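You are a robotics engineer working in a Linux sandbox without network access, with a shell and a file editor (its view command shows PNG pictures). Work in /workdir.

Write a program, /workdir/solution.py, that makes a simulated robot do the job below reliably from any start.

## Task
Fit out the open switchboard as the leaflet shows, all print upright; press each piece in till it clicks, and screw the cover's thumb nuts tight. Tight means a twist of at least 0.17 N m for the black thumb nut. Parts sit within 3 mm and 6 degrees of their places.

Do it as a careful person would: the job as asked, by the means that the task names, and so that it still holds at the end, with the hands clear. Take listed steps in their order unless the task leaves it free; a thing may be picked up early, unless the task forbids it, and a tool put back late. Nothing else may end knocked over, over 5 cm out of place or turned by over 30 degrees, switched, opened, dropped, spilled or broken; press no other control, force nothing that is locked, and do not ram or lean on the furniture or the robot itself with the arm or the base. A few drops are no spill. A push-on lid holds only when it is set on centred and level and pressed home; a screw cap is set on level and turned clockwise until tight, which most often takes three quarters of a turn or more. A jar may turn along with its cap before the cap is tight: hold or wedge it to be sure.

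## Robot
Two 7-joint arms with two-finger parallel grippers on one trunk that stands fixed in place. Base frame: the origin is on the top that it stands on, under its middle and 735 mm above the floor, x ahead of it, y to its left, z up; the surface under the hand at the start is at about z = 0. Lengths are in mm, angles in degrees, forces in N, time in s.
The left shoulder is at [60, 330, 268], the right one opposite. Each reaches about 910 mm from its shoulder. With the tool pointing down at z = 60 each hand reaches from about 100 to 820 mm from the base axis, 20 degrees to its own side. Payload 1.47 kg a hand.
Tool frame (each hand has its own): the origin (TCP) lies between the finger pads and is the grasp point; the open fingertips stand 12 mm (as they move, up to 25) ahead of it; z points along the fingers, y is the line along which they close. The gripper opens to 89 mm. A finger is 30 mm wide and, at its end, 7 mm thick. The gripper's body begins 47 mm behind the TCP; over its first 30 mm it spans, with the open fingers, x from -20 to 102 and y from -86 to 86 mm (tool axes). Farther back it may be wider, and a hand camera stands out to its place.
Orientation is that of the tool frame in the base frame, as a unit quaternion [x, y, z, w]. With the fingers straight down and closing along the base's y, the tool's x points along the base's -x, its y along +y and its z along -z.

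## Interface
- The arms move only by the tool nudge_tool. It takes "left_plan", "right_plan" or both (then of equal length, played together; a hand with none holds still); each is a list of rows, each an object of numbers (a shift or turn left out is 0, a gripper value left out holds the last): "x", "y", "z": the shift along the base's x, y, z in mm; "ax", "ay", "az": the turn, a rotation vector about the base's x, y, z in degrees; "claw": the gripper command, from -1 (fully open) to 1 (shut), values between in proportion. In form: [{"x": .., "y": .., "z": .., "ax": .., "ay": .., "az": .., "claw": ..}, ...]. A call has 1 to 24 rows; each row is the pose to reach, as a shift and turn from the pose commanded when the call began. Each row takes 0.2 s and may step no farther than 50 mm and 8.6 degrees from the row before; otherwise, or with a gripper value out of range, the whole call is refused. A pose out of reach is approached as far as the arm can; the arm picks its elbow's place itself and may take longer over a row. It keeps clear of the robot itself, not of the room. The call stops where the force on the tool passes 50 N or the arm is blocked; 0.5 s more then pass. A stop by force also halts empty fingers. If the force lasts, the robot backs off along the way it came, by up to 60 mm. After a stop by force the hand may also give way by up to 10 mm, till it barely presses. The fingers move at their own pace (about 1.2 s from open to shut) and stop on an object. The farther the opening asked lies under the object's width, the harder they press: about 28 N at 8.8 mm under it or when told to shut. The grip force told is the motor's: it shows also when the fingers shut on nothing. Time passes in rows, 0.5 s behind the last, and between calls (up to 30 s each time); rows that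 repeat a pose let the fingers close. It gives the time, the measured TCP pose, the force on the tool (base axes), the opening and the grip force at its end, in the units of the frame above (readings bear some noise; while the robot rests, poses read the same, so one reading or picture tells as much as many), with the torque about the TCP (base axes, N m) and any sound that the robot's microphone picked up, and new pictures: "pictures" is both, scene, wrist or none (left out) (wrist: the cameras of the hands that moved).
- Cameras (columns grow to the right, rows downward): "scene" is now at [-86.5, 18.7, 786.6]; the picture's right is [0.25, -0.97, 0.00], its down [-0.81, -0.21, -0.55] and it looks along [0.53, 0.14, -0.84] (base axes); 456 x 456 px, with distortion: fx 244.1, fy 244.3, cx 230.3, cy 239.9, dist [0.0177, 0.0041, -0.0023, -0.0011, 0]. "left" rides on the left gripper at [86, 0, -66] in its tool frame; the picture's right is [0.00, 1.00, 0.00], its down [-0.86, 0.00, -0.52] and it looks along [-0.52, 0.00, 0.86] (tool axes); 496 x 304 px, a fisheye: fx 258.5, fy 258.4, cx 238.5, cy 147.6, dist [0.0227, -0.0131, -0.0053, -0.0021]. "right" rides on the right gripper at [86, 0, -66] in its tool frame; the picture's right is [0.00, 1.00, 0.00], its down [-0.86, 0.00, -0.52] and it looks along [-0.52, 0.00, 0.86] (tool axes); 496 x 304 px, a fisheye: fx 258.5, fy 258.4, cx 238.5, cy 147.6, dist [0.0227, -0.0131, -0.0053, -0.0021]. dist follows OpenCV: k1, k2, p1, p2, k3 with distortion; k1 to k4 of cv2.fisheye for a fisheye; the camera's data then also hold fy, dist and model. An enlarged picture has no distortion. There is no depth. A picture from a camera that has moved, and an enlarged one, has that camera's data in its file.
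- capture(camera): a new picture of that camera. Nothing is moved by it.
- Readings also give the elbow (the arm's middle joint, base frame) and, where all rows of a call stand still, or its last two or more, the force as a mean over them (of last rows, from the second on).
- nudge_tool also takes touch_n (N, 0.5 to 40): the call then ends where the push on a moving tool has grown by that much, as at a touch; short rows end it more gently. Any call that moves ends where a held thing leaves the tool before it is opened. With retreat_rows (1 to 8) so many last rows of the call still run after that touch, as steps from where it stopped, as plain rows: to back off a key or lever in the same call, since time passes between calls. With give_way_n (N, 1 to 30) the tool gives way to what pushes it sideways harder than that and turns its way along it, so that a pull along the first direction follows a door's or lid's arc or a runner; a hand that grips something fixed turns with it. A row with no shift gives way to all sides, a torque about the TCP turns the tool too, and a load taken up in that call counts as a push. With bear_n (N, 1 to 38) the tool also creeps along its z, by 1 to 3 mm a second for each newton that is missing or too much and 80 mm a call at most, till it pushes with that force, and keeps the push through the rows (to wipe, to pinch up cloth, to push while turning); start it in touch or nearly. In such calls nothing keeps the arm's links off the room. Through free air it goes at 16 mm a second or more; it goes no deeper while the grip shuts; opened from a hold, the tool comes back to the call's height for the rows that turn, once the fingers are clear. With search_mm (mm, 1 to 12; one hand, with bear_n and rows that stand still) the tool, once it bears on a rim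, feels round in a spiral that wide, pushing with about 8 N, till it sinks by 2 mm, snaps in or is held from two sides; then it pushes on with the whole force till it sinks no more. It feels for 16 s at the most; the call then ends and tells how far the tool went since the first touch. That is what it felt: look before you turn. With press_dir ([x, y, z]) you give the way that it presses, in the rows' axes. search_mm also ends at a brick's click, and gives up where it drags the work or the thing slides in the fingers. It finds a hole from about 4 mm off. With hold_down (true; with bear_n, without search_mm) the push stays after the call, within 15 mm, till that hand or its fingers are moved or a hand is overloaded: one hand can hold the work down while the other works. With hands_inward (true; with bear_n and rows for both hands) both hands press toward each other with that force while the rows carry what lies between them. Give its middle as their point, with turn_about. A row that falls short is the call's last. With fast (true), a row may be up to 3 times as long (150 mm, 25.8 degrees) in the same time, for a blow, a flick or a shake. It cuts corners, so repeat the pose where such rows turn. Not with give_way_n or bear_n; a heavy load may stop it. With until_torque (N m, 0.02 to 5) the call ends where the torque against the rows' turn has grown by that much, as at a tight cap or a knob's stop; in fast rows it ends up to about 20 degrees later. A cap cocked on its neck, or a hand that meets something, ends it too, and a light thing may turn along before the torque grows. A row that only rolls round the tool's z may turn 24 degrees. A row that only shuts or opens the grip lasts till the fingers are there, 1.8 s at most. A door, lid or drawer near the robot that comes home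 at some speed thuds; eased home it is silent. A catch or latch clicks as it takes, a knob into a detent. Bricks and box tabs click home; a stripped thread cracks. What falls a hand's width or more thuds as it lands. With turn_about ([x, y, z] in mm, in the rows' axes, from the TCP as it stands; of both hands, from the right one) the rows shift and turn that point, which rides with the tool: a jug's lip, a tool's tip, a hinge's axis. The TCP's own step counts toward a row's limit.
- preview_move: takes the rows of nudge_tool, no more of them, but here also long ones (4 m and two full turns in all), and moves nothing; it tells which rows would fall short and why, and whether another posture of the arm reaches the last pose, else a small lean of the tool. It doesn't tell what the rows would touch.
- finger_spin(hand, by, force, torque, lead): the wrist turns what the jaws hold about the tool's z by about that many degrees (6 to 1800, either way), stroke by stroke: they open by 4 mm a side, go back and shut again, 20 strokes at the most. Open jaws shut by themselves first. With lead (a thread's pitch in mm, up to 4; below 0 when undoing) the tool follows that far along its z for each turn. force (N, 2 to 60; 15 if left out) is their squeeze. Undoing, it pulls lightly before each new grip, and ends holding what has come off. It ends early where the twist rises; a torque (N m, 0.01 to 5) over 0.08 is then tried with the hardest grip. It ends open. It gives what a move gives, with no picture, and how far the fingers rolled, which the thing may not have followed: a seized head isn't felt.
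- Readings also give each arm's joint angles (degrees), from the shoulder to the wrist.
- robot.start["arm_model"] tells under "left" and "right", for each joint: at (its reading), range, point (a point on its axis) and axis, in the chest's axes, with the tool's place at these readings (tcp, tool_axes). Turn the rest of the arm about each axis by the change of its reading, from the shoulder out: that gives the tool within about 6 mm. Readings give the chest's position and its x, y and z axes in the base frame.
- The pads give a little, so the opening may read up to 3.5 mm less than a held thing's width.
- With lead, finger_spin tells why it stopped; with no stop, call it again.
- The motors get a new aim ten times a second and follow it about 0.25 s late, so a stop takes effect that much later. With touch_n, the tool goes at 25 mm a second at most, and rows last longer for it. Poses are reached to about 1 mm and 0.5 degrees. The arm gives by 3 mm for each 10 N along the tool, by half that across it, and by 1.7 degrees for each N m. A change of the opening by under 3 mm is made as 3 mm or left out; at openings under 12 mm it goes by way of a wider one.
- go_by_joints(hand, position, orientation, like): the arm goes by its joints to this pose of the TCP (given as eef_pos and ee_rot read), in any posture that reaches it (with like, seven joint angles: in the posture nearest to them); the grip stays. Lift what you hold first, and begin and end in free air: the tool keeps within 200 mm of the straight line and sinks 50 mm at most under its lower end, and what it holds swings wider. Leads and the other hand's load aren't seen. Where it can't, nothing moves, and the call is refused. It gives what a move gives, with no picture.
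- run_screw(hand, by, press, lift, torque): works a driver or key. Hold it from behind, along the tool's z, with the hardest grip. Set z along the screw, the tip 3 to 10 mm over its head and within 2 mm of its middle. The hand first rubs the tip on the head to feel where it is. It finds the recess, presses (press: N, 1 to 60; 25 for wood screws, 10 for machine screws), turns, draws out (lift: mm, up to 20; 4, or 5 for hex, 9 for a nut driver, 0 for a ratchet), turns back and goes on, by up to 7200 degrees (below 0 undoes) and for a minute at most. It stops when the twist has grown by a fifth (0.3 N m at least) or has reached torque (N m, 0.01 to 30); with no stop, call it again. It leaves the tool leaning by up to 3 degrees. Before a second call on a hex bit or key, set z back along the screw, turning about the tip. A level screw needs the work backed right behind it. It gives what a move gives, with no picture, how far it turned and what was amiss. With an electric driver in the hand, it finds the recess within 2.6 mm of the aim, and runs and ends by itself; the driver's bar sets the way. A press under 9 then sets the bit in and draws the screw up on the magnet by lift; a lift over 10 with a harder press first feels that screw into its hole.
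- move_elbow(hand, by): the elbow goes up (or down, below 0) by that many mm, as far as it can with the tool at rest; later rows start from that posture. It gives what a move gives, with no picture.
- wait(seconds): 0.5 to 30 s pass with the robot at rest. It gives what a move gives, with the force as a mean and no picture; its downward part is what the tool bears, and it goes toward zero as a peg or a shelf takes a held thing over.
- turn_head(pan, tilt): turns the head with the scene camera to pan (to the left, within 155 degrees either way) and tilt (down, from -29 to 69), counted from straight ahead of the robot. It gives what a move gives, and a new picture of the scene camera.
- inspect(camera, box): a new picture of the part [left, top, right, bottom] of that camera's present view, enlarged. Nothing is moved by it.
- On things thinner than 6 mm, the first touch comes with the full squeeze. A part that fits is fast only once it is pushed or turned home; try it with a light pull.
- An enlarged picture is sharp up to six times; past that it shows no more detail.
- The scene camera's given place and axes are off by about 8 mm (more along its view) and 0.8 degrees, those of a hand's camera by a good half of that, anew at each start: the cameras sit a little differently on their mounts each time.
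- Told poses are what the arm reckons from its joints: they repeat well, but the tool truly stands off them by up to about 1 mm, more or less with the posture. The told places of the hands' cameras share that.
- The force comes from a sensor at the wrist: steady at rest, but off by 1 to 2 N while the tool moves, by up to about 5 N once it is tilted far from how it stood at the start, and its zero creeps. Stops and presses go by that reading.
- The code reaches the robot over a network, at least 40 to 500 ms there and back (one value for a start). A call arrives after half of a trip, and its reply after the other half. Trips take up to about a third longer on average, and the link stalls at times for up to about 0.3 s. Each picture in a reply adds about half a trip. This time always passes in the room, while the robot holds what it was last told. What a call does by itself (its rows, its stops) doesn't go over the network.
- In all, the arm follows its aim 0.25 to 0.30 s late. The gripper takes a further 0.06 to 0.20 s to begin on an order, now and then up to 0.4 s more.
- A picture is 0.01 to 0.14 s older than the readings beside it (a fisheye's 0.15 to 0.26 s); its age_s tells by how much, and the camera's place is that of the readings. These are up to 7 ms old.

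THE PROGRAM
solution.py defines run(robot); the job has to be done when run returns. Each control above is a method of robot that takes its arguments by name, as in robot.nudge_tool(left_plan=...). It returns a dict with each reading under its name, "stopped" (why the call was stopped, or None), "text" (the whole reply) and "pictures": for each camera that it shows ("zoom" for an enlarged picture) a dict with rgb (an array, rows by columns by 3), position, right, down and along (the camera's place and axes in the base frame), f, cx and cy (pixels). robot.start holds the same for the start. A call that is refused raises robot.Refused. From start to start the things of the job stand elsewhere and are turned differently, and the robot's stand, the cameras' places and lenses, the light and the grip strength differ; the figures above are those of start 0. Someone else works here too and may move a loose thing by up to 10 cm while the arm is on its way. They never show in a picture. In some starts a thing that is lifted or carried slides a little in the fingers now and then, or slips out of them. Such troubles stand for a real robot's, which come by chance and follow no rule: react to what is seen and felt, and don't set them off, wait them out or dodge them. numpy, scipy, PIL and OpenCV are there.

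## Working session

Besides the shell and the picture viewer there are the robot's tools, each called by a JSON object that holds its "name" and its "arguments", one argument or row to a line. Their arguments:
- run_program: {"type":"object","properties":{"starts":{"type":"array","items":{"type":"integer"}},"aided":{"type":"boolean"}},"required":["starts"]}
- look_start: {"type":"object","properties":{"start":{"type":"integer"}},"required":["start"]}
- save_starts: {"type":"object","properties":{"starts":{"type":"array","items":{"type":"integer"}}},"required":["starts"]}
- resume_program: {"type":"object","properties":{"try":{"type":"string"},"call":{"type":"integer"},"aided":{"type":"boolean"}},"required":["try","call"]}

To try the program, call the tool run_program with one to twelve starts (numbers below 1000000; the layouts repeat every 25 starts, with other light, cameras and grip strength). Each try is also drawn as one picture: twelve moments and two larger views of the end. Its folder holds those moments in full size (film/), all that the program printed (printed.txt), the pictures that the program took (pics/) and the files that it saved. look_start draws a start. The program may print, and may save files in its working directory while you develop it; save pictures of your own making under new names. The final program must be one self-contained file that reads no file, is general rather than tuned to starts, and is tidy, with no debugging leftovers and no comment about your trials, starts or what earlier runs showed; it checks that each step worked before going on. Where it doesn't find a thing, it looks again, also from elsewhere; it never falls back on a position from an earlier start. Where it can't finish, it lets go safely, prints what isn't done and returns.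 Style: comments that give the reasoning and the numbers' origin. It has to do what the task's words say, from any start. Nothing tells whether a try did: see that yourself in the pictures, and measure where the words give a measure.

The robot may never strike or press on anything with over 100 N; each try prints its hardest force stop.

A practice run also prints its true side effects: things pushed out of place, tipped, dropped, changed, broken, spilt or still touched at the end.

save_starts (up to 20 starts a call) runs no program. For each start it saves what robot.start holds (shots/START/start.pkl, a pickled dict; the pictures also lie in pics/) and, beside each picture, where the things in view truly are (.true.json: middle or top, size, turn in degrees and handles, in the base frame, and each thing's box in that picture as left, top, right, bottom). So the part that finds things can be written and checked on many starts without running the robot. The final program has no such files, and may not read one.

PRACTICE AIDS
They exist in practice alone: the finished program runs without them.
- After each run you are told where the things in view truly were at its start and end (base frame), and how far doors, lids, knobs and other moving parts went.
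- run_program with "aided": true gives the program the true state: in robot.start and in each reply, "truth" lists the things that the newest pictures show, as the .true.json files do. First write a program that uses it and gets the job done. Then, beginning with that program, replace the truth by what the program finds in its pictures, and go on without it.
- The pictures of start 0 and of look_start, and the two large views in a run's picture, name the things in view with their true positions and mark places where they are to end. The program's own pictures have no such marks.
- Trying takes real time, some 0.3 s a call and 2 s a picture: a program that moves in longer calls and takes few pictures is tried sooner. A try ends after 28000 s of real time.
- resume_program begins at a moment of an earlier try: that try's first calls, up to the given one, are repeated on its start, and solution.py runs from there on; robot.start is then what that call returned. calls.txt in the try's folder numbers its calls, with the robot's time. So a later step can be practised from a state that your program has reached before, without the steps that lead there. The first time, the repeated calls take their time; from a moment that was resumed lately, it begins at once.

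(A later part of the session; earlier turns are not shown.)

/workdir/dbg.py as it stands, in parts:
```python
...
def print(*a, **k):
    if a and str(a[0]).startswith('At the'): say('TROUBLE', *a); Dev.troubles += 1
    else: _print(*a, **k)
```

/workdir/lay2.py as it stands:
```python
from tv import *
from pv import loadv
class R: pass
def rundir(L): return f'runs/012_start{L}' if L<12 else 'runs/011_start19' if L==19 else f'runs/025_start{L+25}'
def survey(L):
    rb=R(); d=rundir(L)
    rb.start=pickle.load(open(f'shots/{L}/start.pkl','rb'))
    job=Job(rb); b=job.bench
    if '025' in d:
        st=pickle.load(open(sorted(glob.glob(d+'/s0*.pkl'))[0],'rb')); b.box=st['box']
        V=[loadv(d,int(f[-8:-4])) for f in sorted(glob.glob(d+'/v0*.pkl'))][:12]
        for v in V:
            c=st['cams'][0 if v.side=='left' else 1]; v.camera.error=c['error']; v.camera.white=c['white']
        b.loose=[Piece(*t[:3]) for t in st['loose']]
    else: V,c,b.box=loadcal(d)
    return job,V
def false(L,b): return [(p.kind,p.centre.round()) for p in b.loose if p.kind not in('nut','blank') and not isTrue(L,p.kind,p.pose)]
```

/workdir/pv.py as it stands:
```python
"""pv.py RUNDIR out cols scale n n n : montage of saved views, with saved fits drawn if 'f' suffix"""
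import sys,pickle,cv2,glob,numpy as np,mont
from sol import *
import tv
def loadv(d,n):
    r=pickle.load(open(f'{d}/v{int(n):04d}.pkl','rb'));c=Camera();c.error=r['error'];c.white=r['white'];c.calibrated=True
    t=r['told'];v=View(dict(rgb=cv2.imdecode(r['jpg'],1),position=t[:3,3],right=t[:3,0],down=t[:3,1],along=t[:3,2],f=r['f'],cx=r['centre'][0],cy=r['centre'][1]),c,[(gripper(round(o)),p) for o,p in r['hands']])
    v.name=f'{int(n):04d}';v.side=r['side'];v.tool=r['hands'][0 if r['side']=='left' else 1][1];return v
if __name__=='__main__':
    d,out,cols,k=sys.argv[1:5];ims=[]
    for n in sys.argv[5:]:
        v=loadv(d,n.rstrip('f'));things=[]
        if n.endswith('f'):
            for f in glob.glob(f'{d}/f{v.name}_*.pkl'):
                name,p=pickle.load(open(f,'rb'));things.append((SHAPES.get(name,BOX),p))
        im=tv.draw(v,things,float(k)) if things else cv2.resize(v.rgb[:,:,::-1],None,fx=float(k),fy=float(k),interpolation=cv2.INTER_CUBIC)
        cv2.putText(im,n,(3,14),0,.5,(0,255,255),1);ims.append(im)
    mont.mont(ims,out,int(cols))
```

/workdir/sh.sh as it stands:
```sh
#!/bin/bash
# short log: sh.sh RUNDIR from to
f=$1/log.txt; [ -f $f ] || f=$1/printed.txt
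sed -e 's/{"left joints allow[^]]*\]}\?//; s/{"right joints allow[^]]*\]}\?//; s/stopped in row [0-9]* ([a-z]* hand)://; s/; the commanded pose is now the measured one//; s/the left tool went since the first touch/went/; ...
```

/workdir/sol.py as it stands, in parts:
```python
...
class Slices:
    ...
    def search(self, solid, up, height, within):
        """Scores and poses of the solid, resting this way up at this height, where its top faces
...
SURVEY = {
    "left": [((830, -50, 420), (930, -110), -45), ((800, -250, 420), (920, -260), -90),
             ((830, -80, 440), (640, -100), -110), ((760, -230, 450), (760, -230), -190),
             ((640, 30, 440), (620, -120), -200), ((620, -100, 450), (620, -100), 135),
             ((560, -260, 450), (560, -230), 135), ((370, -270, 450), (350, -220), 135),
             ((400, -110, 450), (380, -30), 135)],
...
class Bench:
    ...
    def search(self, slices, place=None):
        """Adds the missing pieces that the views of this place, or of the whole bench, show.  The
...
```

View /workdir/runs/039_start122/film.png

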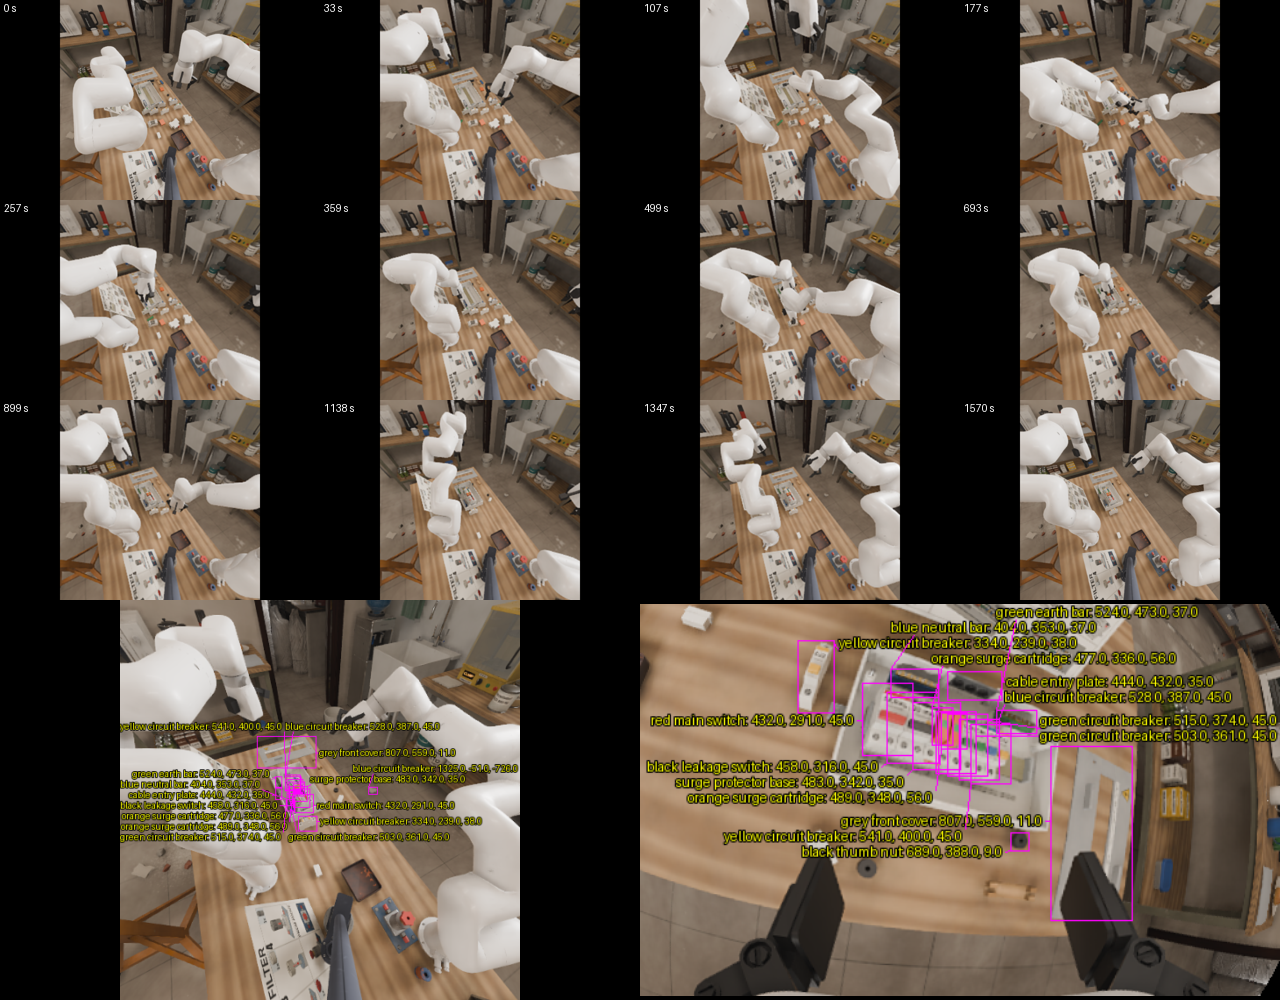

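```bash
cd /workdir && python3 - <<'P'
import glob,re,os
tot=0
for d in sorted(glob.glob('runs/0[123]*')):
    f=d+'/log.txt'
    if not os.path.exists(f): f=d+'/printed.txt'
    if not os.path.exists(f) or d[5:8] in('030','031'): continue
    L=[l for l in open(f).read().split('\n') if 'fit refit' not in l]
    n=sum('INSERT' in l for l in L); tot+=n
    for i,l in enumerate(L):
        if 'TROUBLE' in l and 'left the fingers' in l:
            prev=[x for x in L[max(0,i-4):i] if re.match(r'\[\d+\]\s+t\d',x)]
            print(d[5:],n,l.split(':')[-1][:20],'|',re.sub(r'\s+',' ',prev[-1])[:50] if prev else '', 'thud' if prev and 'thud' in prev[-1] else '')
print(tot)
P
```

```text
021_start1 6 [78] TROUBLE At the  | [78] t185 go_by_ l [ 252.5 -140.4 132.6] [-539.3 - 
024_start0 28  the green bar has l | [70] t138 go_by_ r [510.3 207.6 142.7] [-112.3 -11 thud
024_start0 28  the cartridge has l | [352] t769 go_by_ l [408.4 33.6 159.5] [-307.5 -16 thud
024_start0 28  the nut has left th | [575] t1229 go_by_ l [488.8 188.2 153. ] [-141.2 - thud
024_start2 30  the green breaker h | [398] t898 nudge_ l [463. 51.8 169.3] [-256.1 -190 
024_start2 30  the blank has left  | [632] t1718 go_by_ l [535.9 104.5 138.9] [-167.3 - 
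024_start7 40  the cartridge has l | [312] t693 go_by_ r [357.2 69.7 139.1] [-318.2 -10 thud
024_start7 40  the blue breaker ha | [522] t1159 nudge_ l [403.6 157. 169.7] [-223.7 -7 
024_start7 40  the nut has left th | [765] t1871 nudge_ l {'touch_n': 4} [359.2 84.9 41 
026_start20 43  the leakage switch  | [182] t390 nudge_ r [266.7 53.7 135.8] [-394. -51. 
026_start20 43  the yellow breaker  | [388] t819 nudge_ l [390.3 205.8 167.9] [-199.1 -3 
026_start23 19  the cover has left  | [414] t846 nudge_ l [609.8 637.5 127.1] [262.3 120 
027_start12 20  the cartridge has l | [211] t495 nudge_ r [352.8 -15.9 124.7] [-382.9 -1 
027_start13 19  the green bar has l | [89] t207 nudge_ r [265.7 144.8 121.6] [-331. 14.3 
027_start13 19  the yellow breaker  | [381] t857 nudge_ r [314.2 292.6 139.5] [-192.2 84 
028_start14 11  the entry plate has | [153] t332 nudge_ l {'open': 18.0} [464.6 406.2 16 thud
028_start14 11  the cartridge has l | [312] t716 nudge_ r {'open': 63.8} [338.2 36.9 140 
028_start14 11  the green breaker h | [404] t918 nudge_ l {'open': 58.8} [523.5 306.3 18 
028_start14 11  the green breaker h | [440] t1018 nudge_ l {'open': 74.0} [410.9 131.7 1 
028_start15 14  the green bar has l | [95] t187 nudge_ l {'open': 35.1} [605.2 143.3 139 
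028_start15 14  the entry plate has | [178] t363 nudge_ l {'open': 24.0} [483.3 191.5 14 
028_start15 14  the main switch has | [224] t462 nudge_ l {'open': 58.8} [366.4 208.7 18 
028_start15 14  the leakage switch  | [292] t633 nudge_ l {'open': 58.8} [437.3 282.1 16 
028_start15 14  the cartridge has l | [424] t1060 nudge_ l {'open': 52.8} [442.3 250.8 1 
028_start16 17  the green bar has l | [91] t191 nudge_ r [585.2 175.9 125.8] [ -82.9 -19 thud
028_start16 17  the green bar has l | [124] t261 nudge_ l {'open': 25.0} [487.8 348. 126 
028_start16 17  the main switch has | [197] t409 nudge_ r {'open': 74.0} [260.5 140.7 18 thud
028_start16 17  the leakage switch  | [243] t510 nudge_ r {'open': 89.0} [352.1 44.7 151 
028_start16 17  the blue breaker ha | [444] t949 nudge_ l {'open': 31.6} [390.5 105.3 18 thud
028_start16 17  the nut has left th | [569] t1352 nudge_ r {'open': 39.0} [367.5 161.3 1 
028_start17 24  the blue bar has le | [64] t139 nudge_ r {'open': 78.0} [275.1 -43.1 145 thud
028_start17 24  the entry plate has | [138] t289 nudge_ l {'open': 24.0} [485.7 389.3 14 thud
028_start17 24  the leakage switch  | [212] t469 nudge_ r {'open': 89.0} [357. 53.4 152. 
028_start17 24  the cartridge has l | [286] t626 nudge_ r {'open': 63.8} [322.5 84.1 145 
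028_start17 24  the cartridge has l | [374] t815 nudge_ l {'open': 52.8} [482.5 322.6 16 
028_start17 24  the green breaker h | [464] t1010 nudge_ l {'open': 58.8} [482.3 237.6 1 
028_start17 24  the green breaker h | [493] t1098 go_by_ l [411.3 249. 130. ] [-152.9 -1 
028_start17 24  the blue breaker ha | [585] t1276 nudge_ r {'open': 89.0} [365.6 96.1 14 thud
028_start17 24  the yellow breaker  | [632] t1371 nudge_ r {'open': 31.6} [365.4 143.7 1 thud
028_start17 24  the cover has left  | [678] t1481 nudge_ l {'open': 22.0} [637.8 534.8 1 
028_start17 24  the nut has left th | [733] t1733 nudge_ l {'open': 39.0} [595.3 460.2 1 
029_start22 20  the cartridge has l | [281] t679 nudge_ l {'touch_n': 4} [359.4 48.7 80. 
029_start22 20  the cartridge has l | [302] t724 go_by_ r [330.9 81.3 129.7] [-328.9 -77 thud
029_start22 20  the green breaker h | [350] t838 nudge_ l [464.9 43.5 168.6] [-260.9 -19 
029_start22 20  the blank has left  | [574] t1643 nudge_ r [148.9 126.2 126.7] [-425.8 8 
032_start99 20  the cover has left  | [399] t876 nudge_ l [685.2 564.9 128. ] [264.2 13. 
039_start119 20  the nut has left th | [491] t1217 nudge_ l [820.9 388.9 129.5] [ 234.6 - thud
039_start119 20  the nut has left th | [507] t1249 nudge_ l [822.1 389.2 129.8] [ 235.7 - thud
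039_start122 14  the green bar has l | [99] t237 nudge_ r [227.5 314. 127.1] [-236.6 161. 
039_start122 14  the green breaker h | [353] t820 nudge_ l [464.8 42.5 167.9] [-260.2 -19 
039_start122 14  the blue breaker ha | [447] t1022 nudge_ l [428.8 194.4 169.6] [-178.5 - 
039_start122 14  the blue breaker ha | [476] t1085 go_by_ l [414.6 145.2 189.9] [-223.3 - thud
632
```

```bash
cd /workdir && cat > t51.py <<'P'
import glob,re,os,collections
S=collections.defaultdict(list)
for d in sorted(glob.glob('runs/0[23]*')):
    f=d+'/log.txt'
    if not os.path.exists(f) or d[5:8] in('030','031','028') or d[5:8]<'024': continue
    L=[re.sub(r'\s+',' ',l) for l in open(f).read().split('\n') if 'fit refit' not in l]
    for i,l in enumerate(L):
        m=re.match(r'\[(\d+)\] PICK (.*) (left|right) \[ ?(.*?)\] score (\S+) merit (\S+) w (\S+) o (\S+) z \[ ?(.*?)\]',l)
        if not m: continue
        j=i+1
        while j<len(L) and not re.search('PICK|HANDOVER|LOOKAROUND|SURVEY|PUTDOWN',L[j]) and 'bear_n' not in L[j]: j+=1
        seg=L[i:j]
        g=[k for k,x in enumerate(seg) if "'open': 0.0" in x]
        if not g: continue
        z=float(re.search(r"\} \[ ?\S+ \S+ (\S+?) ?\]",seg[g[0]]).group(1))
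        tr=[x for x in seg if 'TROUBLE' in x]
        if tr and 'fingers stopped' in tr[0]: continue
        cz=float(m.group(4).split()[2])
        key=(m.group(2).split()[-1],round(cz/5)*5,float(m.group(7)),round(z/3)*3, 'lean' if float(m.group(9).split()[2])>-9.7 else '')
        S[key].append((d[5:]+':'+m.group(1),'L' if any('left the fingers' in x for x in tr) else 's' if any('badly' in x for x in tr) else ''))
for k in sorted(S):
    v=S[k]
    if len(v)>2 or any(x[1] for x in v): print(k,len(v),[x[0]+x[1] for x in v if x[1]])
P
python3 t51.py
```

```text
('bar', 5, 21.1, 27, '') 16 ['039_start122:93L']
('bar', 5, 64.0, 21, '') 29 ['027_start13:82L']
('bar', 5, 64.0, 24, '') 12 []
('bar', 5, 64.0, 27, 'lean') 3 []
('bar', 10, 11.0, 33, '') 4 []
('base', 20, 36.0, 33, '') 3 []
('base', 20, 80.0, 36, '') 7 []
('base', 30, 45.0, 69, '') 5 ['039_start122:244s']
('blank', 10, 23.0, 27, '') 33 ['029_start22:567L']
('blank', 10, 23.0, 36, '') 8 []
('blank', 10, 44.8, 36, '') 3 []
('breaker', 35, 17.6, 72, '') 8 []
('breaker', 35, 17.6, 84, '') 1 ['039_start122:441L']
('breaker', 35, 44.8, 69, '') 112 ['026_start20:382L', '027_start12:297s', '029_start22:344L', '039_start119:338s', '039_start122:346L']
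('breaker', 35, 80.0, 39, '') 5 ['027_start13:375L']
('cartridge', 5, 49.8, 24, '') 33 ['027_start12:205L']
('cover', 10, 8.0, 30, '') 19 ['026_start23:408L', '032_start99:393L']
('nut', 10, 25.0, 30, 'lean') 5 ['039_start119:485L', '039_start119:501L']
('nut', 10, 25.0, 33, '') 32 []
('plate', 15, 4.0, 51, '') 8 []
('plate', 15, 10.0, 33, '') 4 []
('plate', 15, 10.0, 36, '') 8 []
('plate', 20, 4.0, 54, '') 3 []
('switch', 20, 80.0, 36, '') 13 []
('switch', 20, 80.0, 39, '') 10 ['026_start20:176L']
('switch', 35, 44.8, 69, '') 12 []
```

```bash
cd /workdir && ./sh.sh runs/039_start119 96 185 200 | grep -vE "fit refit|miss|go_by_" ; echo; ./sh.sh runs/039_start119 485 530 200 | grep -vE "fit refit|go_by_"
```

```text
[96] t214 l {'bear_n': 30, 'give_way_n': 2} [524. 473.9 61.2] [85.2 63. 61.2] F [-1.2, 0.1, 29.3] o 10.8 g 27.8 {'heard': 'snap'}
[97] t217 l {'bear_n': 1, 'give_way_n': 1} [523.9 473.9 61.2] [85.1 63.1 61.2] F [3.9, 1.2, -0.6] o 10.8 g 27.4 
[98] t219 l {'open': 20.0} [523.9 473.9 61.1] [85.1 63.1 61.1] F [-0.1, -0.3, 0.2] o 19.6 g 0.1 
[99] t220 l [522. 473.2 133.1] [ 83.3 63.9 133.1] F [-0.3, -0.3, -0.3] o 19.6 g 0.0 
[99] PICK entry plate left [777.8 306.4 5. ] score -0.85 merit -0.15 w 34.3 o 41.3 z [ -0. 0. -10.]
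[101] t227 l {'open': 41.3} [765. 301.2 133.4] [ 133. -229.6 133.4] F [-0.1, -0.1, 0.2] o 40.9 g 0.0 
[103] t232 l T8 [774.3 297.7 28.2] [ 137.1 -238.7 28.2] F [-0.1, -0.1, 0.7] o 40.9 g 0.0 
[104] t234 l {'open': 0.0} [774.4 298.1 29.4] [ 137.5 -238.5 29.4] F [-0.3, 0.1, 2.6] o 25.6 g 28.0 
[104] TROUBLE At the entry plate: the fingers stopped at 25.6 mm on the entry plate.
[105] t235 l {'open': 34.6} [773.7 297.7 28.1] [ 136.7 -238.3 28.1] F [-0.2, 0.0, 0.5] o 34.4 g 0.0 
[106] t238 l [765.3 299.3 133.1] [ 131.9 -231.2 133.1] F [0.2, 0.0, 0.2] o 34.4 g 0.2 
[106] LOOKAROUND [773.9 297.8 27.5]
[114] PICK entry plate left [780.6 305.9 5. ] score -1.54 merit -0.17 w 34.3 o 41.3 z [ -0. 0. -10.]
[116] t259 l {'open': 41.3} [767.7 300.9 134.8] [ 134.7 -231.7 134.8] F [-0.1, -0.1, 0.6] o 41.6 g 0.0 
[118] t264 l T8 [776.5 298.3 27.3] [ 139.1 -239.8 27.3] F [-0.2, 0.2, 0.2] o 41.6 g 0.0 
[119] t266 l {'open': 0.0} [777.3 298.5 29.9] [ 139.8 -240.2 29.9] F [-0.6, 0.1, 3.1] o 25.9 g 27.9 
[119] TROUBLE At the entry plate: the fingers stopped at 25.9 mm on the entry plate.
[120] t267 l {'open': 34.9} [776.9 298.5 27.1] [ 139.5 -240. 27.1] F [0.3, 0.0, 0.6] o 34.7 g 0.2 
[121] t269 l [767.6 301.3 131.9] [ 134.9 -231.4 131.9] F [-0.1, -0.2, 0.5] o 34.7 g 0.1 
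[121] LOOKAROUND [776.7 298.7 27.5]
[129] PICK entry plate left [784.5 304.7 5. ] score -2.88 merit -0.89 w 34.3 o 48.3 z [ -0. 0. -10.]
[131] t291 l {'open': 48.3} [768. 284.3 133.9] [ 123.2 -243.7 133.9] F [0.1, 0.1, 0.3] o 48.8 g 0.1 
[133] t296 l T8 [776.7 281.2 27.4] [ 127.1 -252. 27.4] F [0.0, 0.1, 0.0] o 48.8 g 0.1 
[134] t298 l {'open': 0.0} [776.7 281.7 29.2] [ 127.5 -251.7 29.2] F [-0.3, 0.2, 2.9] o 25.6 g 28.2 
[134] TROUBLE At the entry plate: the fingers stopped at 25.6 mm on the entry plate.
[135] t300 l {'open': 34.6} [775.8 281.2 27.1] [ 126.5 -251.4 27.1] F [0.3, 0.2, 0.5] o 34.0 g 0.0 
[136] t302 l [766.5 282.5 133.7] [ 120.8 -243.9 133.7] F [0.1, 0.0, 0.0] o 34.0 g 0.0 
[136] LOOKAROUND [776.5 281.2 27.5]
[144] PICK entry plate left [786.6 304.4 5. ] score -3.12 merit 0.25 w 34.3 o 41.3 z [ -0. 0. -10.]
[146] t323 l {'open': 41.3} [775.6 306.3 133.6] [ 144.1 -233.5 133.6] F [0.2, 0.0, 0.2] o 41.2 g 0.1 
[148] t329 l T8 [784.9 304. 28. ] [ 149.1 -241.7 28. ] F [0.2, 0.1, 1.0] o 41.2 g 0.0 
[149] t330 l {'open': 0.0} [785.5 304.1 30.3] [ 149.5 -242.1 30.3] F [-0.3, 0.1, 2.8] o 25.6 g 27.8 
[149] TROUBLE At the entry plate: the fingers stopped at 25.6 mm on the entry plate.
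[150] t331 l {'open': 34.6} [784.7 304. 27.8] [ 148.9 -241.6 27.8] F [0.1, 0.3, 1.6] o 34.0 g 0.0 
[151] t334 l [775.8 306.3 133.3] [ 144.3 -233.7 133.3] F [-0.1, 0.1, 0.1] o 34.0 g 0.1 
[151] LOOKAROUND [784.7 303.7 27.5]
[159] PICK entry plate left [792. 302.8 5. ] score -3.73 merit 0.28 w 34.3 o 48.3 z [ -0. 0. -10.]
[161] t355 l {'open': 48.3} [781. 305.3 133.8] [ 147.2 -238.1 133.8] F [0.0, 0.2, 0.4] o 48.1 g 0.1 
[163] t360 l T8 [789.6 303.7 26.9] [ 152.2 -245.3 26.9] F [0.1, 0.3, -0.5] o 48.1 g 0.1 
[164] t362 l {'open': 0.0} [789.8 303.8 27.5] [ 152.4 -245.3 27.5] F [0.0, 0.3, 0.1] o 34.4 g 27.9 
[165] t364 l [789.8 303.9 125.8] [ 152.4 -245.3 125.8] F [-0.4, 0.1, -0.5] o 34.4 g 27.5 
[165] PUTDOWN
[166] sight entry plate 0.69 col 0.97 tool on piece [0.4 0.4 0.5] [ 0.1 0.1 -0. ]
[168] t375 l T4 [528. 155.9 28.2] [-137.2 -164.4 28.2] F [-0.2, 0.1, 0.7] o 34.4 g 27.8 TOUCH 
[169] t376 l {'open': 43.3} [528. 155.9 28.1] [-137.2 -164.4 28.1] F [-0.3, 0.1, 0.2] o 43.6 g 0.0 
[170] t377 l [527.1 156.5 134. ] [-137.4 -163.3 134. ] F [-0.1, 0.2, 0.0] o 43.6 g 0.0 
[170] PICK entry plate right [528.1 155.5 5. ] score 1.31 merit 0.41 w 80.0 o 89.0 z [ 0. -0. -10.]
[173] t385 r {'open': 89.0} [528.6 155.1 135. ] [-137.4 -165.4 135. ] F [-0.2, 0.2, 0.6] o 88.7 g 0.0 
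[175] t391 r T8 [528.2 156.1 16.9] [-136.9 -164.4 16.9] F [0.1, 0.0, 0.6] o 88.7 g 0.2 
[176] t394 r {'open': 0.0} [528.1 156.9 17.1] [-136.4 -163.7 17.1] F [0.5, -0.5, 2.5] o 79.9 g 26.9 
[177] t396 r [527.6 156.9 115.1] [-136.8 -163.4 115.1] F [0.0, 0.2, -0.3] o 79.9 g 26.6 
[177] HANDOVER
[180] t405 l {'open': 22.0} [359.9 173.5 199.9] [-243.4 -32.9 199.9] F [-0.1, -0.2, 0.0] o 21.6 g 0.1 
[181] sight entry plate 0.93 col 0.87 tool on piece [-0.6 -0.5 -1. ] [ 0. -0.3 -0.1]
[182] t410 l T8 [359.5 110.7 134.6] [-288.2 -76.9 134.6] F [-0.3, 0.0, 0.0] o 21.6 g 0.1 
[183] t411 l {'open': 0.0} [359.3 110.4 134.7] [-288.5 -77. 134.7] F [-0.7, -1.8, 1.2] o 10.1 g 27.7 
[184] t412 r {'open': 89.0} [360. 89.2 132.1] [-303.1 -92.5 132.1] F [0.5, 0.4, -0.1] o 88.7 g 0.0 
[185] t414 r [360.5 39.6 181.6] [-337.8 -127.9 181.6] F [0.5, 0.3, -0.4] o 88.7 g 0.0 
[185] INSERT entry plate real 640 cpu 63

[485] t1198 l [373.3 296.6 162.6] [-146.8 44.5 162.6] F [0.4, -0.2, 1.2] o 35.3 g 0.1 
[485] PICK nut left [821.3 389.2 8.5] score 1.01 merit 0.01 w 25.0 o 39.0 z [ 3.7 0.6 -9.3]
[487] t1208 l {'open': 39.0} [779.4 382.4 132.6] [ 200.7 -182.5 132.6] F [0.3, 0.2, 1.1] o 39.2 g 0.0 
[489] t1214 l T8 [820.6 389.4 30.2] [ 234.7 -206.7 30.2] F [0.2, 0.4, 1.4] o 39.2 g 0.1 
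[489] miss [-0.3 0.5 -0.6] [-0.1 -0.1 -0.3]
[490] t1215 l {'open': 0.0} [820.9 388.7 31. ] [ 234.5 -207.4 31. ] F [0.3, 0.4, 1.6] o 24.5 g 28.0 
[491] t1217 l [820.9 388.9 129.5] [ 234.6 -207.3 129.5] F [0.5, 0.5, 1.3] o 0.0 g 11.7 the held thing left the tool {'heard': 'thud'}
[491] TROUBLE At the nut: the nut has left the fingers.
[492] t1218 l {'open': 9.0} [820.8 388.9 129.6] [ 234.5 -207.2 129.6] F [0.7, 0.6, 1.3] o 10.1 g 0.0 
[493] t1219 l [794.8 384.9 194.6] [ 213.3 -191.6 194.6] F [0.5, 0.5, 1.5] o 10.1 g 0.1 
[493] LOOKAROUND [822.5 389.1 107.8]
[501] search 0s missing [] blank [331. -96. 9.] [1 0 0] 0.10; blank [624. 265. 9.] [1 0 0] 0.07; nut [823. 390. 8.] [0 0 1] 1.00
[501] PICK nut left [822.9 390.4 8.5] score 1.01 merit 0.01 w 25.0 o 39.0 z [ 2.9 2.4 -9.3]
[503] t1240 l {'open': 39.0} [790. 364.2 132.8] [ 195.3 -202.8 132.8] F [0.6, 0.6, 1.5] o 38.9 g 0.1 
[505] t1246 l T8 [822.1 389.3 30.6] [ 235.7 -207.9 30.6] F [0.0, 0.4, 1.6] o 38.9 g 0.0 
[505] miss [-0.1 -0.2 -0.2] [-0.1 0.1 0. ]
[506] t1248 l {'open': 0.0} [822. 389.1 30.4] [ 235.5 -207.9 30.4] F [0.0, 0.3, 1.5] o 24.8 g 27.7 
[507] t1249 l [822.1 389.2 129.8] [ 235.7 -207.9 129.8] F [0.7, -0.2, 0.5] o 21.2 g 1.4 {'heard': 'thud'}
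[507] TROUBLE At the nut: the nut has left the fingers.
[508] t1250 l [818.8 387.1 136.8] [ 231.8 -207.1 136.8] F [0.7, 0.2, 1.1] o 0.0 g 22.8 the held thing left the tool 
[509] t1254 l T8 [782.2 357.4 194.6] [ 185. -202.1 194.6] F [0.3, 0.2, 0.9] o 0.0 g 22.5 
[509] miss [-0.4 0.3 -0.2] [ 0.1 -0.1 -0.1]
[509] LOOKAROUND [823.2 390.1 107.7]
[517] search 0s missing [] blank [331. -96. 9.] [1 0 0] 0.10; blank [624. 265. 9.] [1 0 0] 0.07; nut [824. 390. 8.] [0 0 1] 1.00
[517] PICK nut left [823.6 389.9 8.5] score 1.01 merit 0.01 w 25.0 o 39.0 z [ 3.7 -0.6 -9.3]
[519] t1277 l {'open': 39.0} [781.9 396.9 132.2] [ 212.7 -174. 132.2] F [0.2, 0.0, 1.2] o 38.9 g 0.1 
[521] t1282 l T8 [821.4 389.2 31.4] [ 235.2 -207.4 31.4] F [0.2, 0.3, 1.4] o 38.9 g 0.1 
[521] miss [-0. -0.2 0.6] [0. 0.1 0. ]
[522] t1284 l {'open': 0.0} [821.5 388.9 31.4] [ 235. -207.7 31.4] F [0.4, 0.2, 1.4] o 24.8 g 27.8 
[523] t1286 l [820.8 389.1 130. ] [ 234.7 -207.1 130. ] F [0.8, -0.2, 1.0] o 24.8 g 28.1 
[523] PUTDOWN
[524] sight nut 0.79 col 0.88 tool on piece [ 0.2 -0.3 0.3] [-0.1 -0.3 0. ]
[526] t1297 l T4 [371.3 82.7 31.3] [-299.7 -105.1 31.3] F [0.2, 0.1, 2.0] o 23.6 g 28.8 TOUCH 
[526] miss [0.1 0. 3.2] [ 0. -0. -0.]
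[527] t1298 l {'open': 34.0} [371.3 82.8 31.3] [-299.6 -105. 31.3] F [0.2, 0.2, 1.7] o 33.7 g 0.1 
[528] t1300 l [341.1 53.8 131.7] [-341.5 -104.1 131.7] F [0.3, 0.2, 0.7] o 33.7 g 0.0 
[528] PICK nut left [372.1 84. 8.5] score 2.00 merit 1.00 w 25 o 39 z [ 0. 0. -10.]
[530] t1303 l {'open': 39.0} [372.8 83.8 134.3] [-297.8 -105.4 134.3] F [0.2, 0.1, 1.4] o 38.3 g 0.0 
```

```bash
cd /workdir && cat src/2_shapes.py | sed -n 95,207p
```

```text
def lowest(solid, pose):
    return put(pose, solid.skin)[:, 2].min()


def standing(solid, up):
    """The solid's pose on the top, over the origin, with this direction of its own pointing up."""
    turn = unit(np.cross(up, Z)) * np.degrees(np.arccos(up[2])) if up[2] > -1 else X * 180
    pose = frame(turn=turn) @ frame(-solid.centre)
    return frame(-Z * lowest(solid, pose)) @ pose


def rod(colour, x, y, radius, z0, z1):
    return colour, x - radius, x + radius, y - radius, y + radius, z0, z1, 2


def module_body(half):
    """A rail module up to its shoulders.  The frames of all pieces have x along the rail, y
    towards the box's back wall and z up from their underside."""
    poles = (0,) if half < 10 else (-9, 9)
    return ([(WHITE, -half, half, -40, 40, 6, 44)]
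            + [(WHITE, -half, half, 18 * s, 40 * s, 0, 6) for s in (-1, 1)]
            + [rod(METAL, x, y, 4, 43.7, 44) for x in poles for y in (-31, 31)])


def switch(half, colour):
    return Solid(module_body(half) + [
        (WHITE, -half, half, -22.4, 22.4, 44, 66),
        (colour, .7 - half, half - .7, 16.6, 21.7, 65.7, 66),
        (colour, 2.4 - half, half - 2.4, -16.7, -7.3, 66, 74.5)])


def surge_base():
    walls = [(WHITE, x0, x1, -20, 20, 22, 42) for x0, x1 in ((-17.8, -16), (-1.5, 1.5), (16, 17.8))]
    ends = [(WHITE, -17.8, 17.8, y0 * s, y1 * s, 22, top)
            for s in (-1, 1) for y0, y1, top in ((20, 40, 44), (20, 22.5, 56))]
    return Solid([(WHITE, -17.8, 17.8, -40, 40, 6, 22)] + walls + ends + module_body(17.8)[1:]
                 + [(ORANGE, -11.8, 11.8, 39.7 * s, 40 * s, 26.1, 36) for s in (-1, 1)])


def terminal_bar(colour):
    return Solid([(colour, -32, 32, -5.5, 5.5, 0, 16.2), (METAL, -29.8, 29.8, -3.2, 3.2, 16.2, 21.1)])


STUDS = (-146.3, 45.6), (146.3, 45.6)
BOX_TOP, RAIL_TOP = 52.1, 11.5
SHAPES = {
    "blue bar": terminal_bar(BLUE),
    "green bar": terminal_bar(GREEN),
    "entry plate": Solid([(DARK, -40, 40, -2, 2, 0, 34.3)]
                         + [(DARK, x - 8, x + 8, -5, 5, 9.2, 25.2, 1) for x in (-21, 0, 21)], step=2),
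    "main switch": switch(17.8, RED),
    "leakage switch": switch(17.8, DARK),
    "surge base": surge_base(),
    "cartridge": Solid([(ORANGE, -6.9, 6.9, -19.4, 19.4, 0, 49.8),
                        (GREEN, -4, 4, -5, 5, 49.5, 49.8)]),
    "green breaker": switch(8.8, GREEN),
    "blue breaker": switch(8.8, BLUE),
    "yellow breaker": switch(8.8, YELLOW),
    "cover": Solid([(WHITE, -162, 162, 23.5 * s, 93 * s, 0, 3) for s in (-1, 1)]
                   + [(WHITE, 128.5 * s, 162 * s, -23.5, 23.5, 0, 3) for s in (-1, 1)]
                   + [(WHITE, 45 * s, 95 * s, 56 * s, 64 * s, 3, 22) for s in (-1, 1)]
                   + [rod(METAL, x, y, 3.75, 2.7, 3) for x, y in STUDS]
                   + [rod(YELLOW, 110, -72, 7, 2.7, 3)], step=5),
    "nut": Solid([rod(DARK, 0, 0, 12.5, 5, 17), rod(METAL, 0, 0, 3.2, 16.7, 17),
                  rod(YELLOW, 0, 0, 7.5, 0, 5), rod(METAL, 0, 0, 3.2, 0, .3)], step=2),
    "blank": Solid([(WHITE, -8.5, 8.5, -22.4, 22.4, 0, 23), (WHITE, -8.5, 8.5, -26.3, 26.3, 8, 10)],
                   step=2),
}
BOX = Solid(
    [(WHITE, -162, 162, -93, 93, 0, 4), (WHITE, -162, 162, -93, -89, 4, BOX_TOP),
     (WHITE, -41, 41, 89, 93, 4, 17.5), (KHAKI, -127, 127, -17.5, 17.5, 4, RAIL_TOP)]
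    + [block for s, colour in ((-1, BLUE), (1, GREEN)) for block in (
        (WHITE, 158 * s, 162 * s, -89, 89, 4, BOX_TOP),              # end wall
        (WHITE, 41 * s, 162 * s, 89, 93, 4, BOX_TOP),                # back wall beside the slot
        (WHITE, 35 * s, 46 * s, 93.6, 96.8, 17.5, BOX_TOP),          # the slot's guides
        (WHITE, 35 * s, 46 * s, 85.4, 88.5, 17.5, BOX_TOP),
        (WHITE, 127 * s, 133 * s, -20, 20, 4, 26.5),                 # the rail's end stop
        (WHITE, 49.6 * s, 120.5 * s, 55.7, 73.1, 4, 25.2),           # the bar's holder and its rim
        (colour, 49.6 * s, 120.5 * s, 55.7, 58, 25.2, 31.3),
        (colour, 49.6 * s, 120.5 * s, 70.8, 73.1, 25.2, 31.3),
        (colour, 49.6 * s, 52 * s, 58, 70.8, 25.2, 31.3),
        (colour, 118.1 * s, 120.5 * s, 58, 70.8, 25.2, 31.3),
        rod(WHITE, 146.3 * s, 45.6, 6.5, 4, BOX_TOP),                # post and stud
        rod(METAL, 146.3 * s, 45.6, 3, BOX_TOP, 65.5),
        (METAL, 162 * s, 184 * s, -11, 11, 0, 3))],                  # the tab it is screwed down by
    step=5)
# The wooden rack that the entry plate came in: a thin strip with two posts at each end.
RACK = Solid([(WOOD, -46.5, 46.5, -11.3, 11.3, 0, 1)]
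             + [(WOOD, 33.5 * s, 46.5 * s, 2.7 * t, 11.3 * t, 1, 13) for s in (-1, 1) for t in (-1, 1)], step=2)


def has_lever(kind):
    return kind.endswith(("switch", "breaker"))


def fingertip(opening):
    """How far the fingertips stand ahead of the TCP: they swing on an arc as they close."""
    return 25 - .0029 * (opening - 22) ** 2


@functools.lru_cache(None)
def gripper(opening, sweep=0):
    """The hand in its tool frame, drawn out backwards by the way it comes along z."""
    inner, tip = opening / 2, fingertip(opening)
    blocks = [(-22, 28, -54, 54, -150, -47), (-53, 0, -18, 18, -118, -79),  # body, its rear box
              (28, 109, -14, 14, -98, -63), (-45, 45, -45, 45, -250, -150)]  # camera, wrist
    for s in (-1, 1):
        blocks += [(-15, 15, s * inner, s * (inner + 7), tip - 39, tip),             # pad
                   (-8, 8, s * (inner + 7), s * (inner + 13), tip - 43, tip - 7),    # its backing
                   (-12, 12, s * inner, s * (inner + 18), tip - 50, tip - 36),       # knuckle
                   (-12, 12, s * max(inner - 10, 0), s * (inner + 35), -70, tip - 47),  # links
                   (-12, 12, 0, s * max(55, inner + 45), -90, tip - 58)]
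    return Solid([(DARK, *b[:4], b[4] - sweep, b[5]) for b in blocks], step=6)
```

```bash
cd /workdir && ./sh.sh runs/039_start110 184 290 170 | grep -vE "fit refit|miss" | grep -E "PICK|TROUBLE|REFUSED|LOOK|T8|PUTDOWN|HANDOVER|INSERT"; ./sh.sh runs/039_start115 84 106 200 | grep -vE "fit refit|go_by"
```

```text
[184] PICK surge base right [179.3 238.6 17.8] score 1.85 merit 0.95 w 80.0 o 89.0 z [ 0. 0. -10.]
[184] go_by_joints REFUSED it found no way there; nothing moved
[185] go_by_joints REFUSED it found no way there; nothing moved
[186] go_by_joints REFUSED it found no way there; nothing moved
[187] go_by_joints REFUSED it found no way there; nothing moved
[187] TROUBLE At the surge base: it found no way there; nothing moved.
[187] PICK surge base right [179.3 238.6 17.8] score 1.85 merit 0.95 w 80.0 o 89.0 z [ 0. 0. -10.]
[188] go_by_joints REFUSED it found no way there; nothing moved
[189] go_by_joints REFUSED it found no way there; nothing moved
[190] go_by_joints REFUSED it found no way there; nothing moved
[191] go_by_joints REFUSED it found no way there; nothing moved
[191] TROUBLE At the surge base: it found no way there; nothing moved.
[191] PICK surge base right [179.3 238.6 17.8] score 1.85 merit 0.95 w 80.0 o 89.0 z [ 0. 0. -10.]
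[192] go_by_joints REFUSED it found no way there; nothing moved
[193] go_by_joints REFUSED it found no way there; nothing moved
[194] go_by_joints REFUSED it found no way there; nothing moved
[194] TROUBLE At the surge base: it found no way there; nothing moved.
[194] PICK surge base right [179.3 238.6 17.8] score 1.85 merit 0.95 w 80.0 o 89.0 z [ 0. 0. -10.]
[194] go_by_joints REFUSED it found no way there; nothing moved
[195] go_by_joints REFUSED it found no way there; nothing moved
[196] go_by_joints REFUSED it found no way there; nothing moved
[197] go_by_joints REFUSED it found no way there; nothing moved
[197] TROUBLE At the surge base: it found no way there; nothing moved.
[197] PICK surge base right [179.3 238.6 17.8] score 1.42 merit 0.52 w 80.0 o 89.0 z [ 2.3 2.9 -9.3]
[202] t423 r T8 [175.7 232.5 44.8] [-330.7 141.2 44.8] F [-0.2, 0.1, -0.4] o 88.8 g 0.1 
[202] TROUBLE At the surge base: the right hand stopped short: None.
[203] LOOKAROUND [175.7 232.5 44.8]
[214] LOOKAROUND [343.5 -91.7 6.9]
[224] PICK surge base right [180.8 238.4 17.8] score 1.42 merit 0.52 w 80.0 o 89.0 z [ 2.3 2.9 -9.3]
[229] t503 r T8 [177.4 232.9 43.4] [-329.3 140.3 43.4] F [-0.1, 0.3, 0.2] o 88.8 g 0.0 
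[229] TROUBLE At the surge base: the right hand stopped short: None.
[230] LOOKAROUND [177.4 232.9 43.4]
[241] LOOKAROUND [343.5 -91. 6.9]
[252] PICK surge base right [180.5 238.5 17.8] score 1.39 merit 0.49 w 80.0 o 89.0 z [-2.3 -2.9 -9.3]
[257] t586 r T8 [186.5 245.5 49.7] [-313.9 142.7 49.7] F [0.4, -0.1, 0.1] o 88.8 g 0.0 
[257] TROUBLE At the surge base: the right hand stopped short: None.
[258] LOOKAROUND [186.5 245.5 49.7]
[269] PICK surge base right [180.6 238.3 17.8] score 1.46 merit 0.46 w 36.0 o 50.0 z [ 0. 0. -10.]
[274] t626 r T8 [178.1 235.5 32.4] [-326.9 141.6 32.4] F [0.2, 0.0, -0.1] o 50.0 g 0.1 
[276] HANDOVER
[281] t642 l T8 [360.6 110.3 161.9] [-287.5 -76.2 161.9] F [0.2, -0.5, 0.3] o 56.2 g 0.1 
[284] INSERT surge base real 1061 cpu 174
[289] t658 l T8 [485.5 344.6 97.8] [-33.1 -0.1 97.8] F [0.3, -0.2, -0.2] o 44.8 g 27.1 
[86] sure green bar 0.25
[86] PICK green bar left [672.5 302.8 5.5] score 1.64 merit 0.64 w 21.1 o 35.1 z [ -0. -0. -10.]
[89] t206 l {'open': 35.1} [672.1 302.7 133.9] [ 70.2 -161.6 133.9] F [0.3, 0.2, 0.2] o 34.8 g 0.1 
[91] t212 l T8 [672.8 302.6 27. ] [ 70.6 -162.1 27. ] F [0.2, -0.2, 0.0] o 34.8 g 0.1 
[91] miss [-0.1 0.3 0. ] [ 0. -0. 0.1]
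[92] t214 l {'open': 0.0} [672.8 302.7 27. ] [ 70.7 -162.1 27. ] F [0.1, -0.1, 0.1] o 0.0 g 22.5 
[92] TROUBLE At the green bar: the fingers stopped at 0.0 mm on the green bar.
[93] t215 l {'open': 9.0} [672.8 302.7 27. ] [ 70.7 -162.1 27. ] F [0.0, -0.3, -0.1] o 10.0 g 0.1 
[94] t217 l [673.1 302.6 135. ] [ 70.8 -162.4 135. ] F [0.2, 0.0, 0.3] o 10.0 g 0.0 
[94] LOOKAROUND [672.9 302.3 27. ]
[104] search 1s missing [] cover [691. 674. 11.] [0 0 1] 0.59; cartridge [ 318. -125. 7.] [1 0 0] 0.06; cartridge [445. 4. 7.] [-1 0 0] 0.00; nut [663. 512. 8.] [0 0 1] 1.00; surge base [275. 21. 18.]
```

```bash
cd /workdir && cat t14.py; cat t50.py; cat rp.py; awk 'length>120{print FILENAME": "FNR": "length}' src/*.py
```

```text
from lay2 import *
for s in map(int,sys.argv[1:]):
    job,V=survey(s); b=job.bench; pl=job.planner
    b.loose=[Piece(k,p) for k,p in pickle.load(open(f'v/found{s}.pkl','rb'))]
    b.map_out(V);out=[f'rack {[p[:2,3].round() for _,p in b.rack]}'];T=time.time()
    for step in STEPS:
      kind=step[0]
      for _ in range(5):
        t=time.time()
        ps=[p for p in b.loose if p.kind==kind]
        try:
            st=list(b.in_the_way(kind))
            if st: out.append(f'STRAY {[q.kind for q in st]} for {kind}')
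            g=best_of(pl.to_carry(q) for q in st if q not in ps) or pl.next_move([q for q in st if q in ps] or ps);p=g.piece
            if isinstance(g,Drag): out.append(f'DRAG {p.kind} {g.shift} {time.time()-t:.0f}s');p.pose=frame(g.shift)@p.pose;continue
            b.loose.remove(p)
            if p in ps and (g.hold.turn is not None or g.arm.side=='right' and pl.handover(p,g.hold,1)):
                if g.score<.9 or time.time()-t>3: out.append(f'{kind} {g.arm.side[0]} s{g.score:.1f} {time.time()-t:.0f}s')
                break
            g.arm.piece,g.arm.hold=p,g.hold
            try: f=pl.free_place(g.arm)
            finally: g.arm.piece=None
            out.append(f'MOVE {p.kind}{"" if p in ps else " for "+kind} {g.arm.side[0]} s{g.score:.1f} {p.centre[:2].round()}->{f[:2,3].round()} {time.time()-t:.0f}s')
            p.pose=f;b.loose.append(p)
        except Trouble as e:
            out.append(f'TROUBLE {e} {ps[0].centre.round()}')
            if ps[0] in b.loose: b.loose.remove(ps[0])
            break
      b.fitted.append(step)
    print('==',s,f'{time.time()-T:.0f}s','; '.join(out),flush=True)
from rp import *
job=restore(R(),'runs/032_start94/s0183.pkl',True); b=job.bench; pl=job.planner; pl.failed=[]
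b.rack=[(RACK,frame((751,332,0),Z*45))]
p=next(p for p in b.loose if p.kind=='entry plate'); pts=b.points(p.centre,p)
H=carrying_holds(p.kind,upmost(p.pose)); print(len(H),collections.Counter((h.width,h.roll) for h in H))
for arm in job.rig.arms:
  for h in H:
    g=pl.rate(arm,p,h,pts)
    if g:
        t=approach(p,h); print(arm.side,f'{g.score:.2f} merit {h.merit:.2f} w {h.width} o {g.opening} roll {h.roll}',t[:3,3],t[:3,2]*10,f'room {clearance(t,g.opening,pts):.1f} strange {clearance(t,g.opening,b.strange):.1f} low {lowest(gripper(round(h.width)),t):.1f}',arm.posture(t))
print(job.rig.robot.start['arm_model']['left']['range'])
"""offline replay of a look-around or survey: job,views,slices = replay(run, n)  (n = call number of its LOOKAROUND/SURVEY line)"""
import glob,re,pickle,time,sys,numpy as np
import sol
from sol import *
from pv import loadv
src=open('dbg.py').read(); ns=vars(sol); 
class Dev: n=0; box=None
import os
exec(src[src.index('def restore'):src.index('_print = print')],globals())
class R: pass
np.set_printoptions(precision=1,suppress=True,linewidth=200)
def events(d):
    L=open(d+'/log.txt').read().split('\n'); out=[]
    for i,l in enumerate(L):
        m=re.match(r'\[(\d+)\] (LOOKAROUND|SURVEY)(?: \[(.*)\])?',l)
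        if m and int(m[1])>0:
            e=next((k for k in L[i+1:] if re.match(r'\[\d+\] (search|TROUBLE)',k)),None)
            if e and 'search' in e: out.append((int(m[1]),int(e[1:e.index(']')]),None if m[2]=='SURVEY' else np.array(m[3].split(),float)))
    return out
def replay(d,n):
    a,b,place=next(e for e in events(d) if e[0]==n)
    job=restore(R(),next(f for k in range(n,0,-1) if os.path.exists(f:=f'{d}/s{k:04d}.pkl')),True)
    V=[loadv(d,k) for k in range(a+1,b+1) if os.path.exists(f'{d}/v{k:04d}.pkl')]
    S=Slices(V,BENCH_MIDDLE,BENCH_RADIUS) if place is None else Slices(V,place,260)
    return job,V,S
src/4_finding.py: 132: 126
src/7_bench.py: 90: 122
src/7_bench.py: 185: 123
src/8_planner.py: 74: 123
src/8_planner.py: 118: 121
src/8_planner.py: 159: 121
src/9_job.py: 104: 123
```

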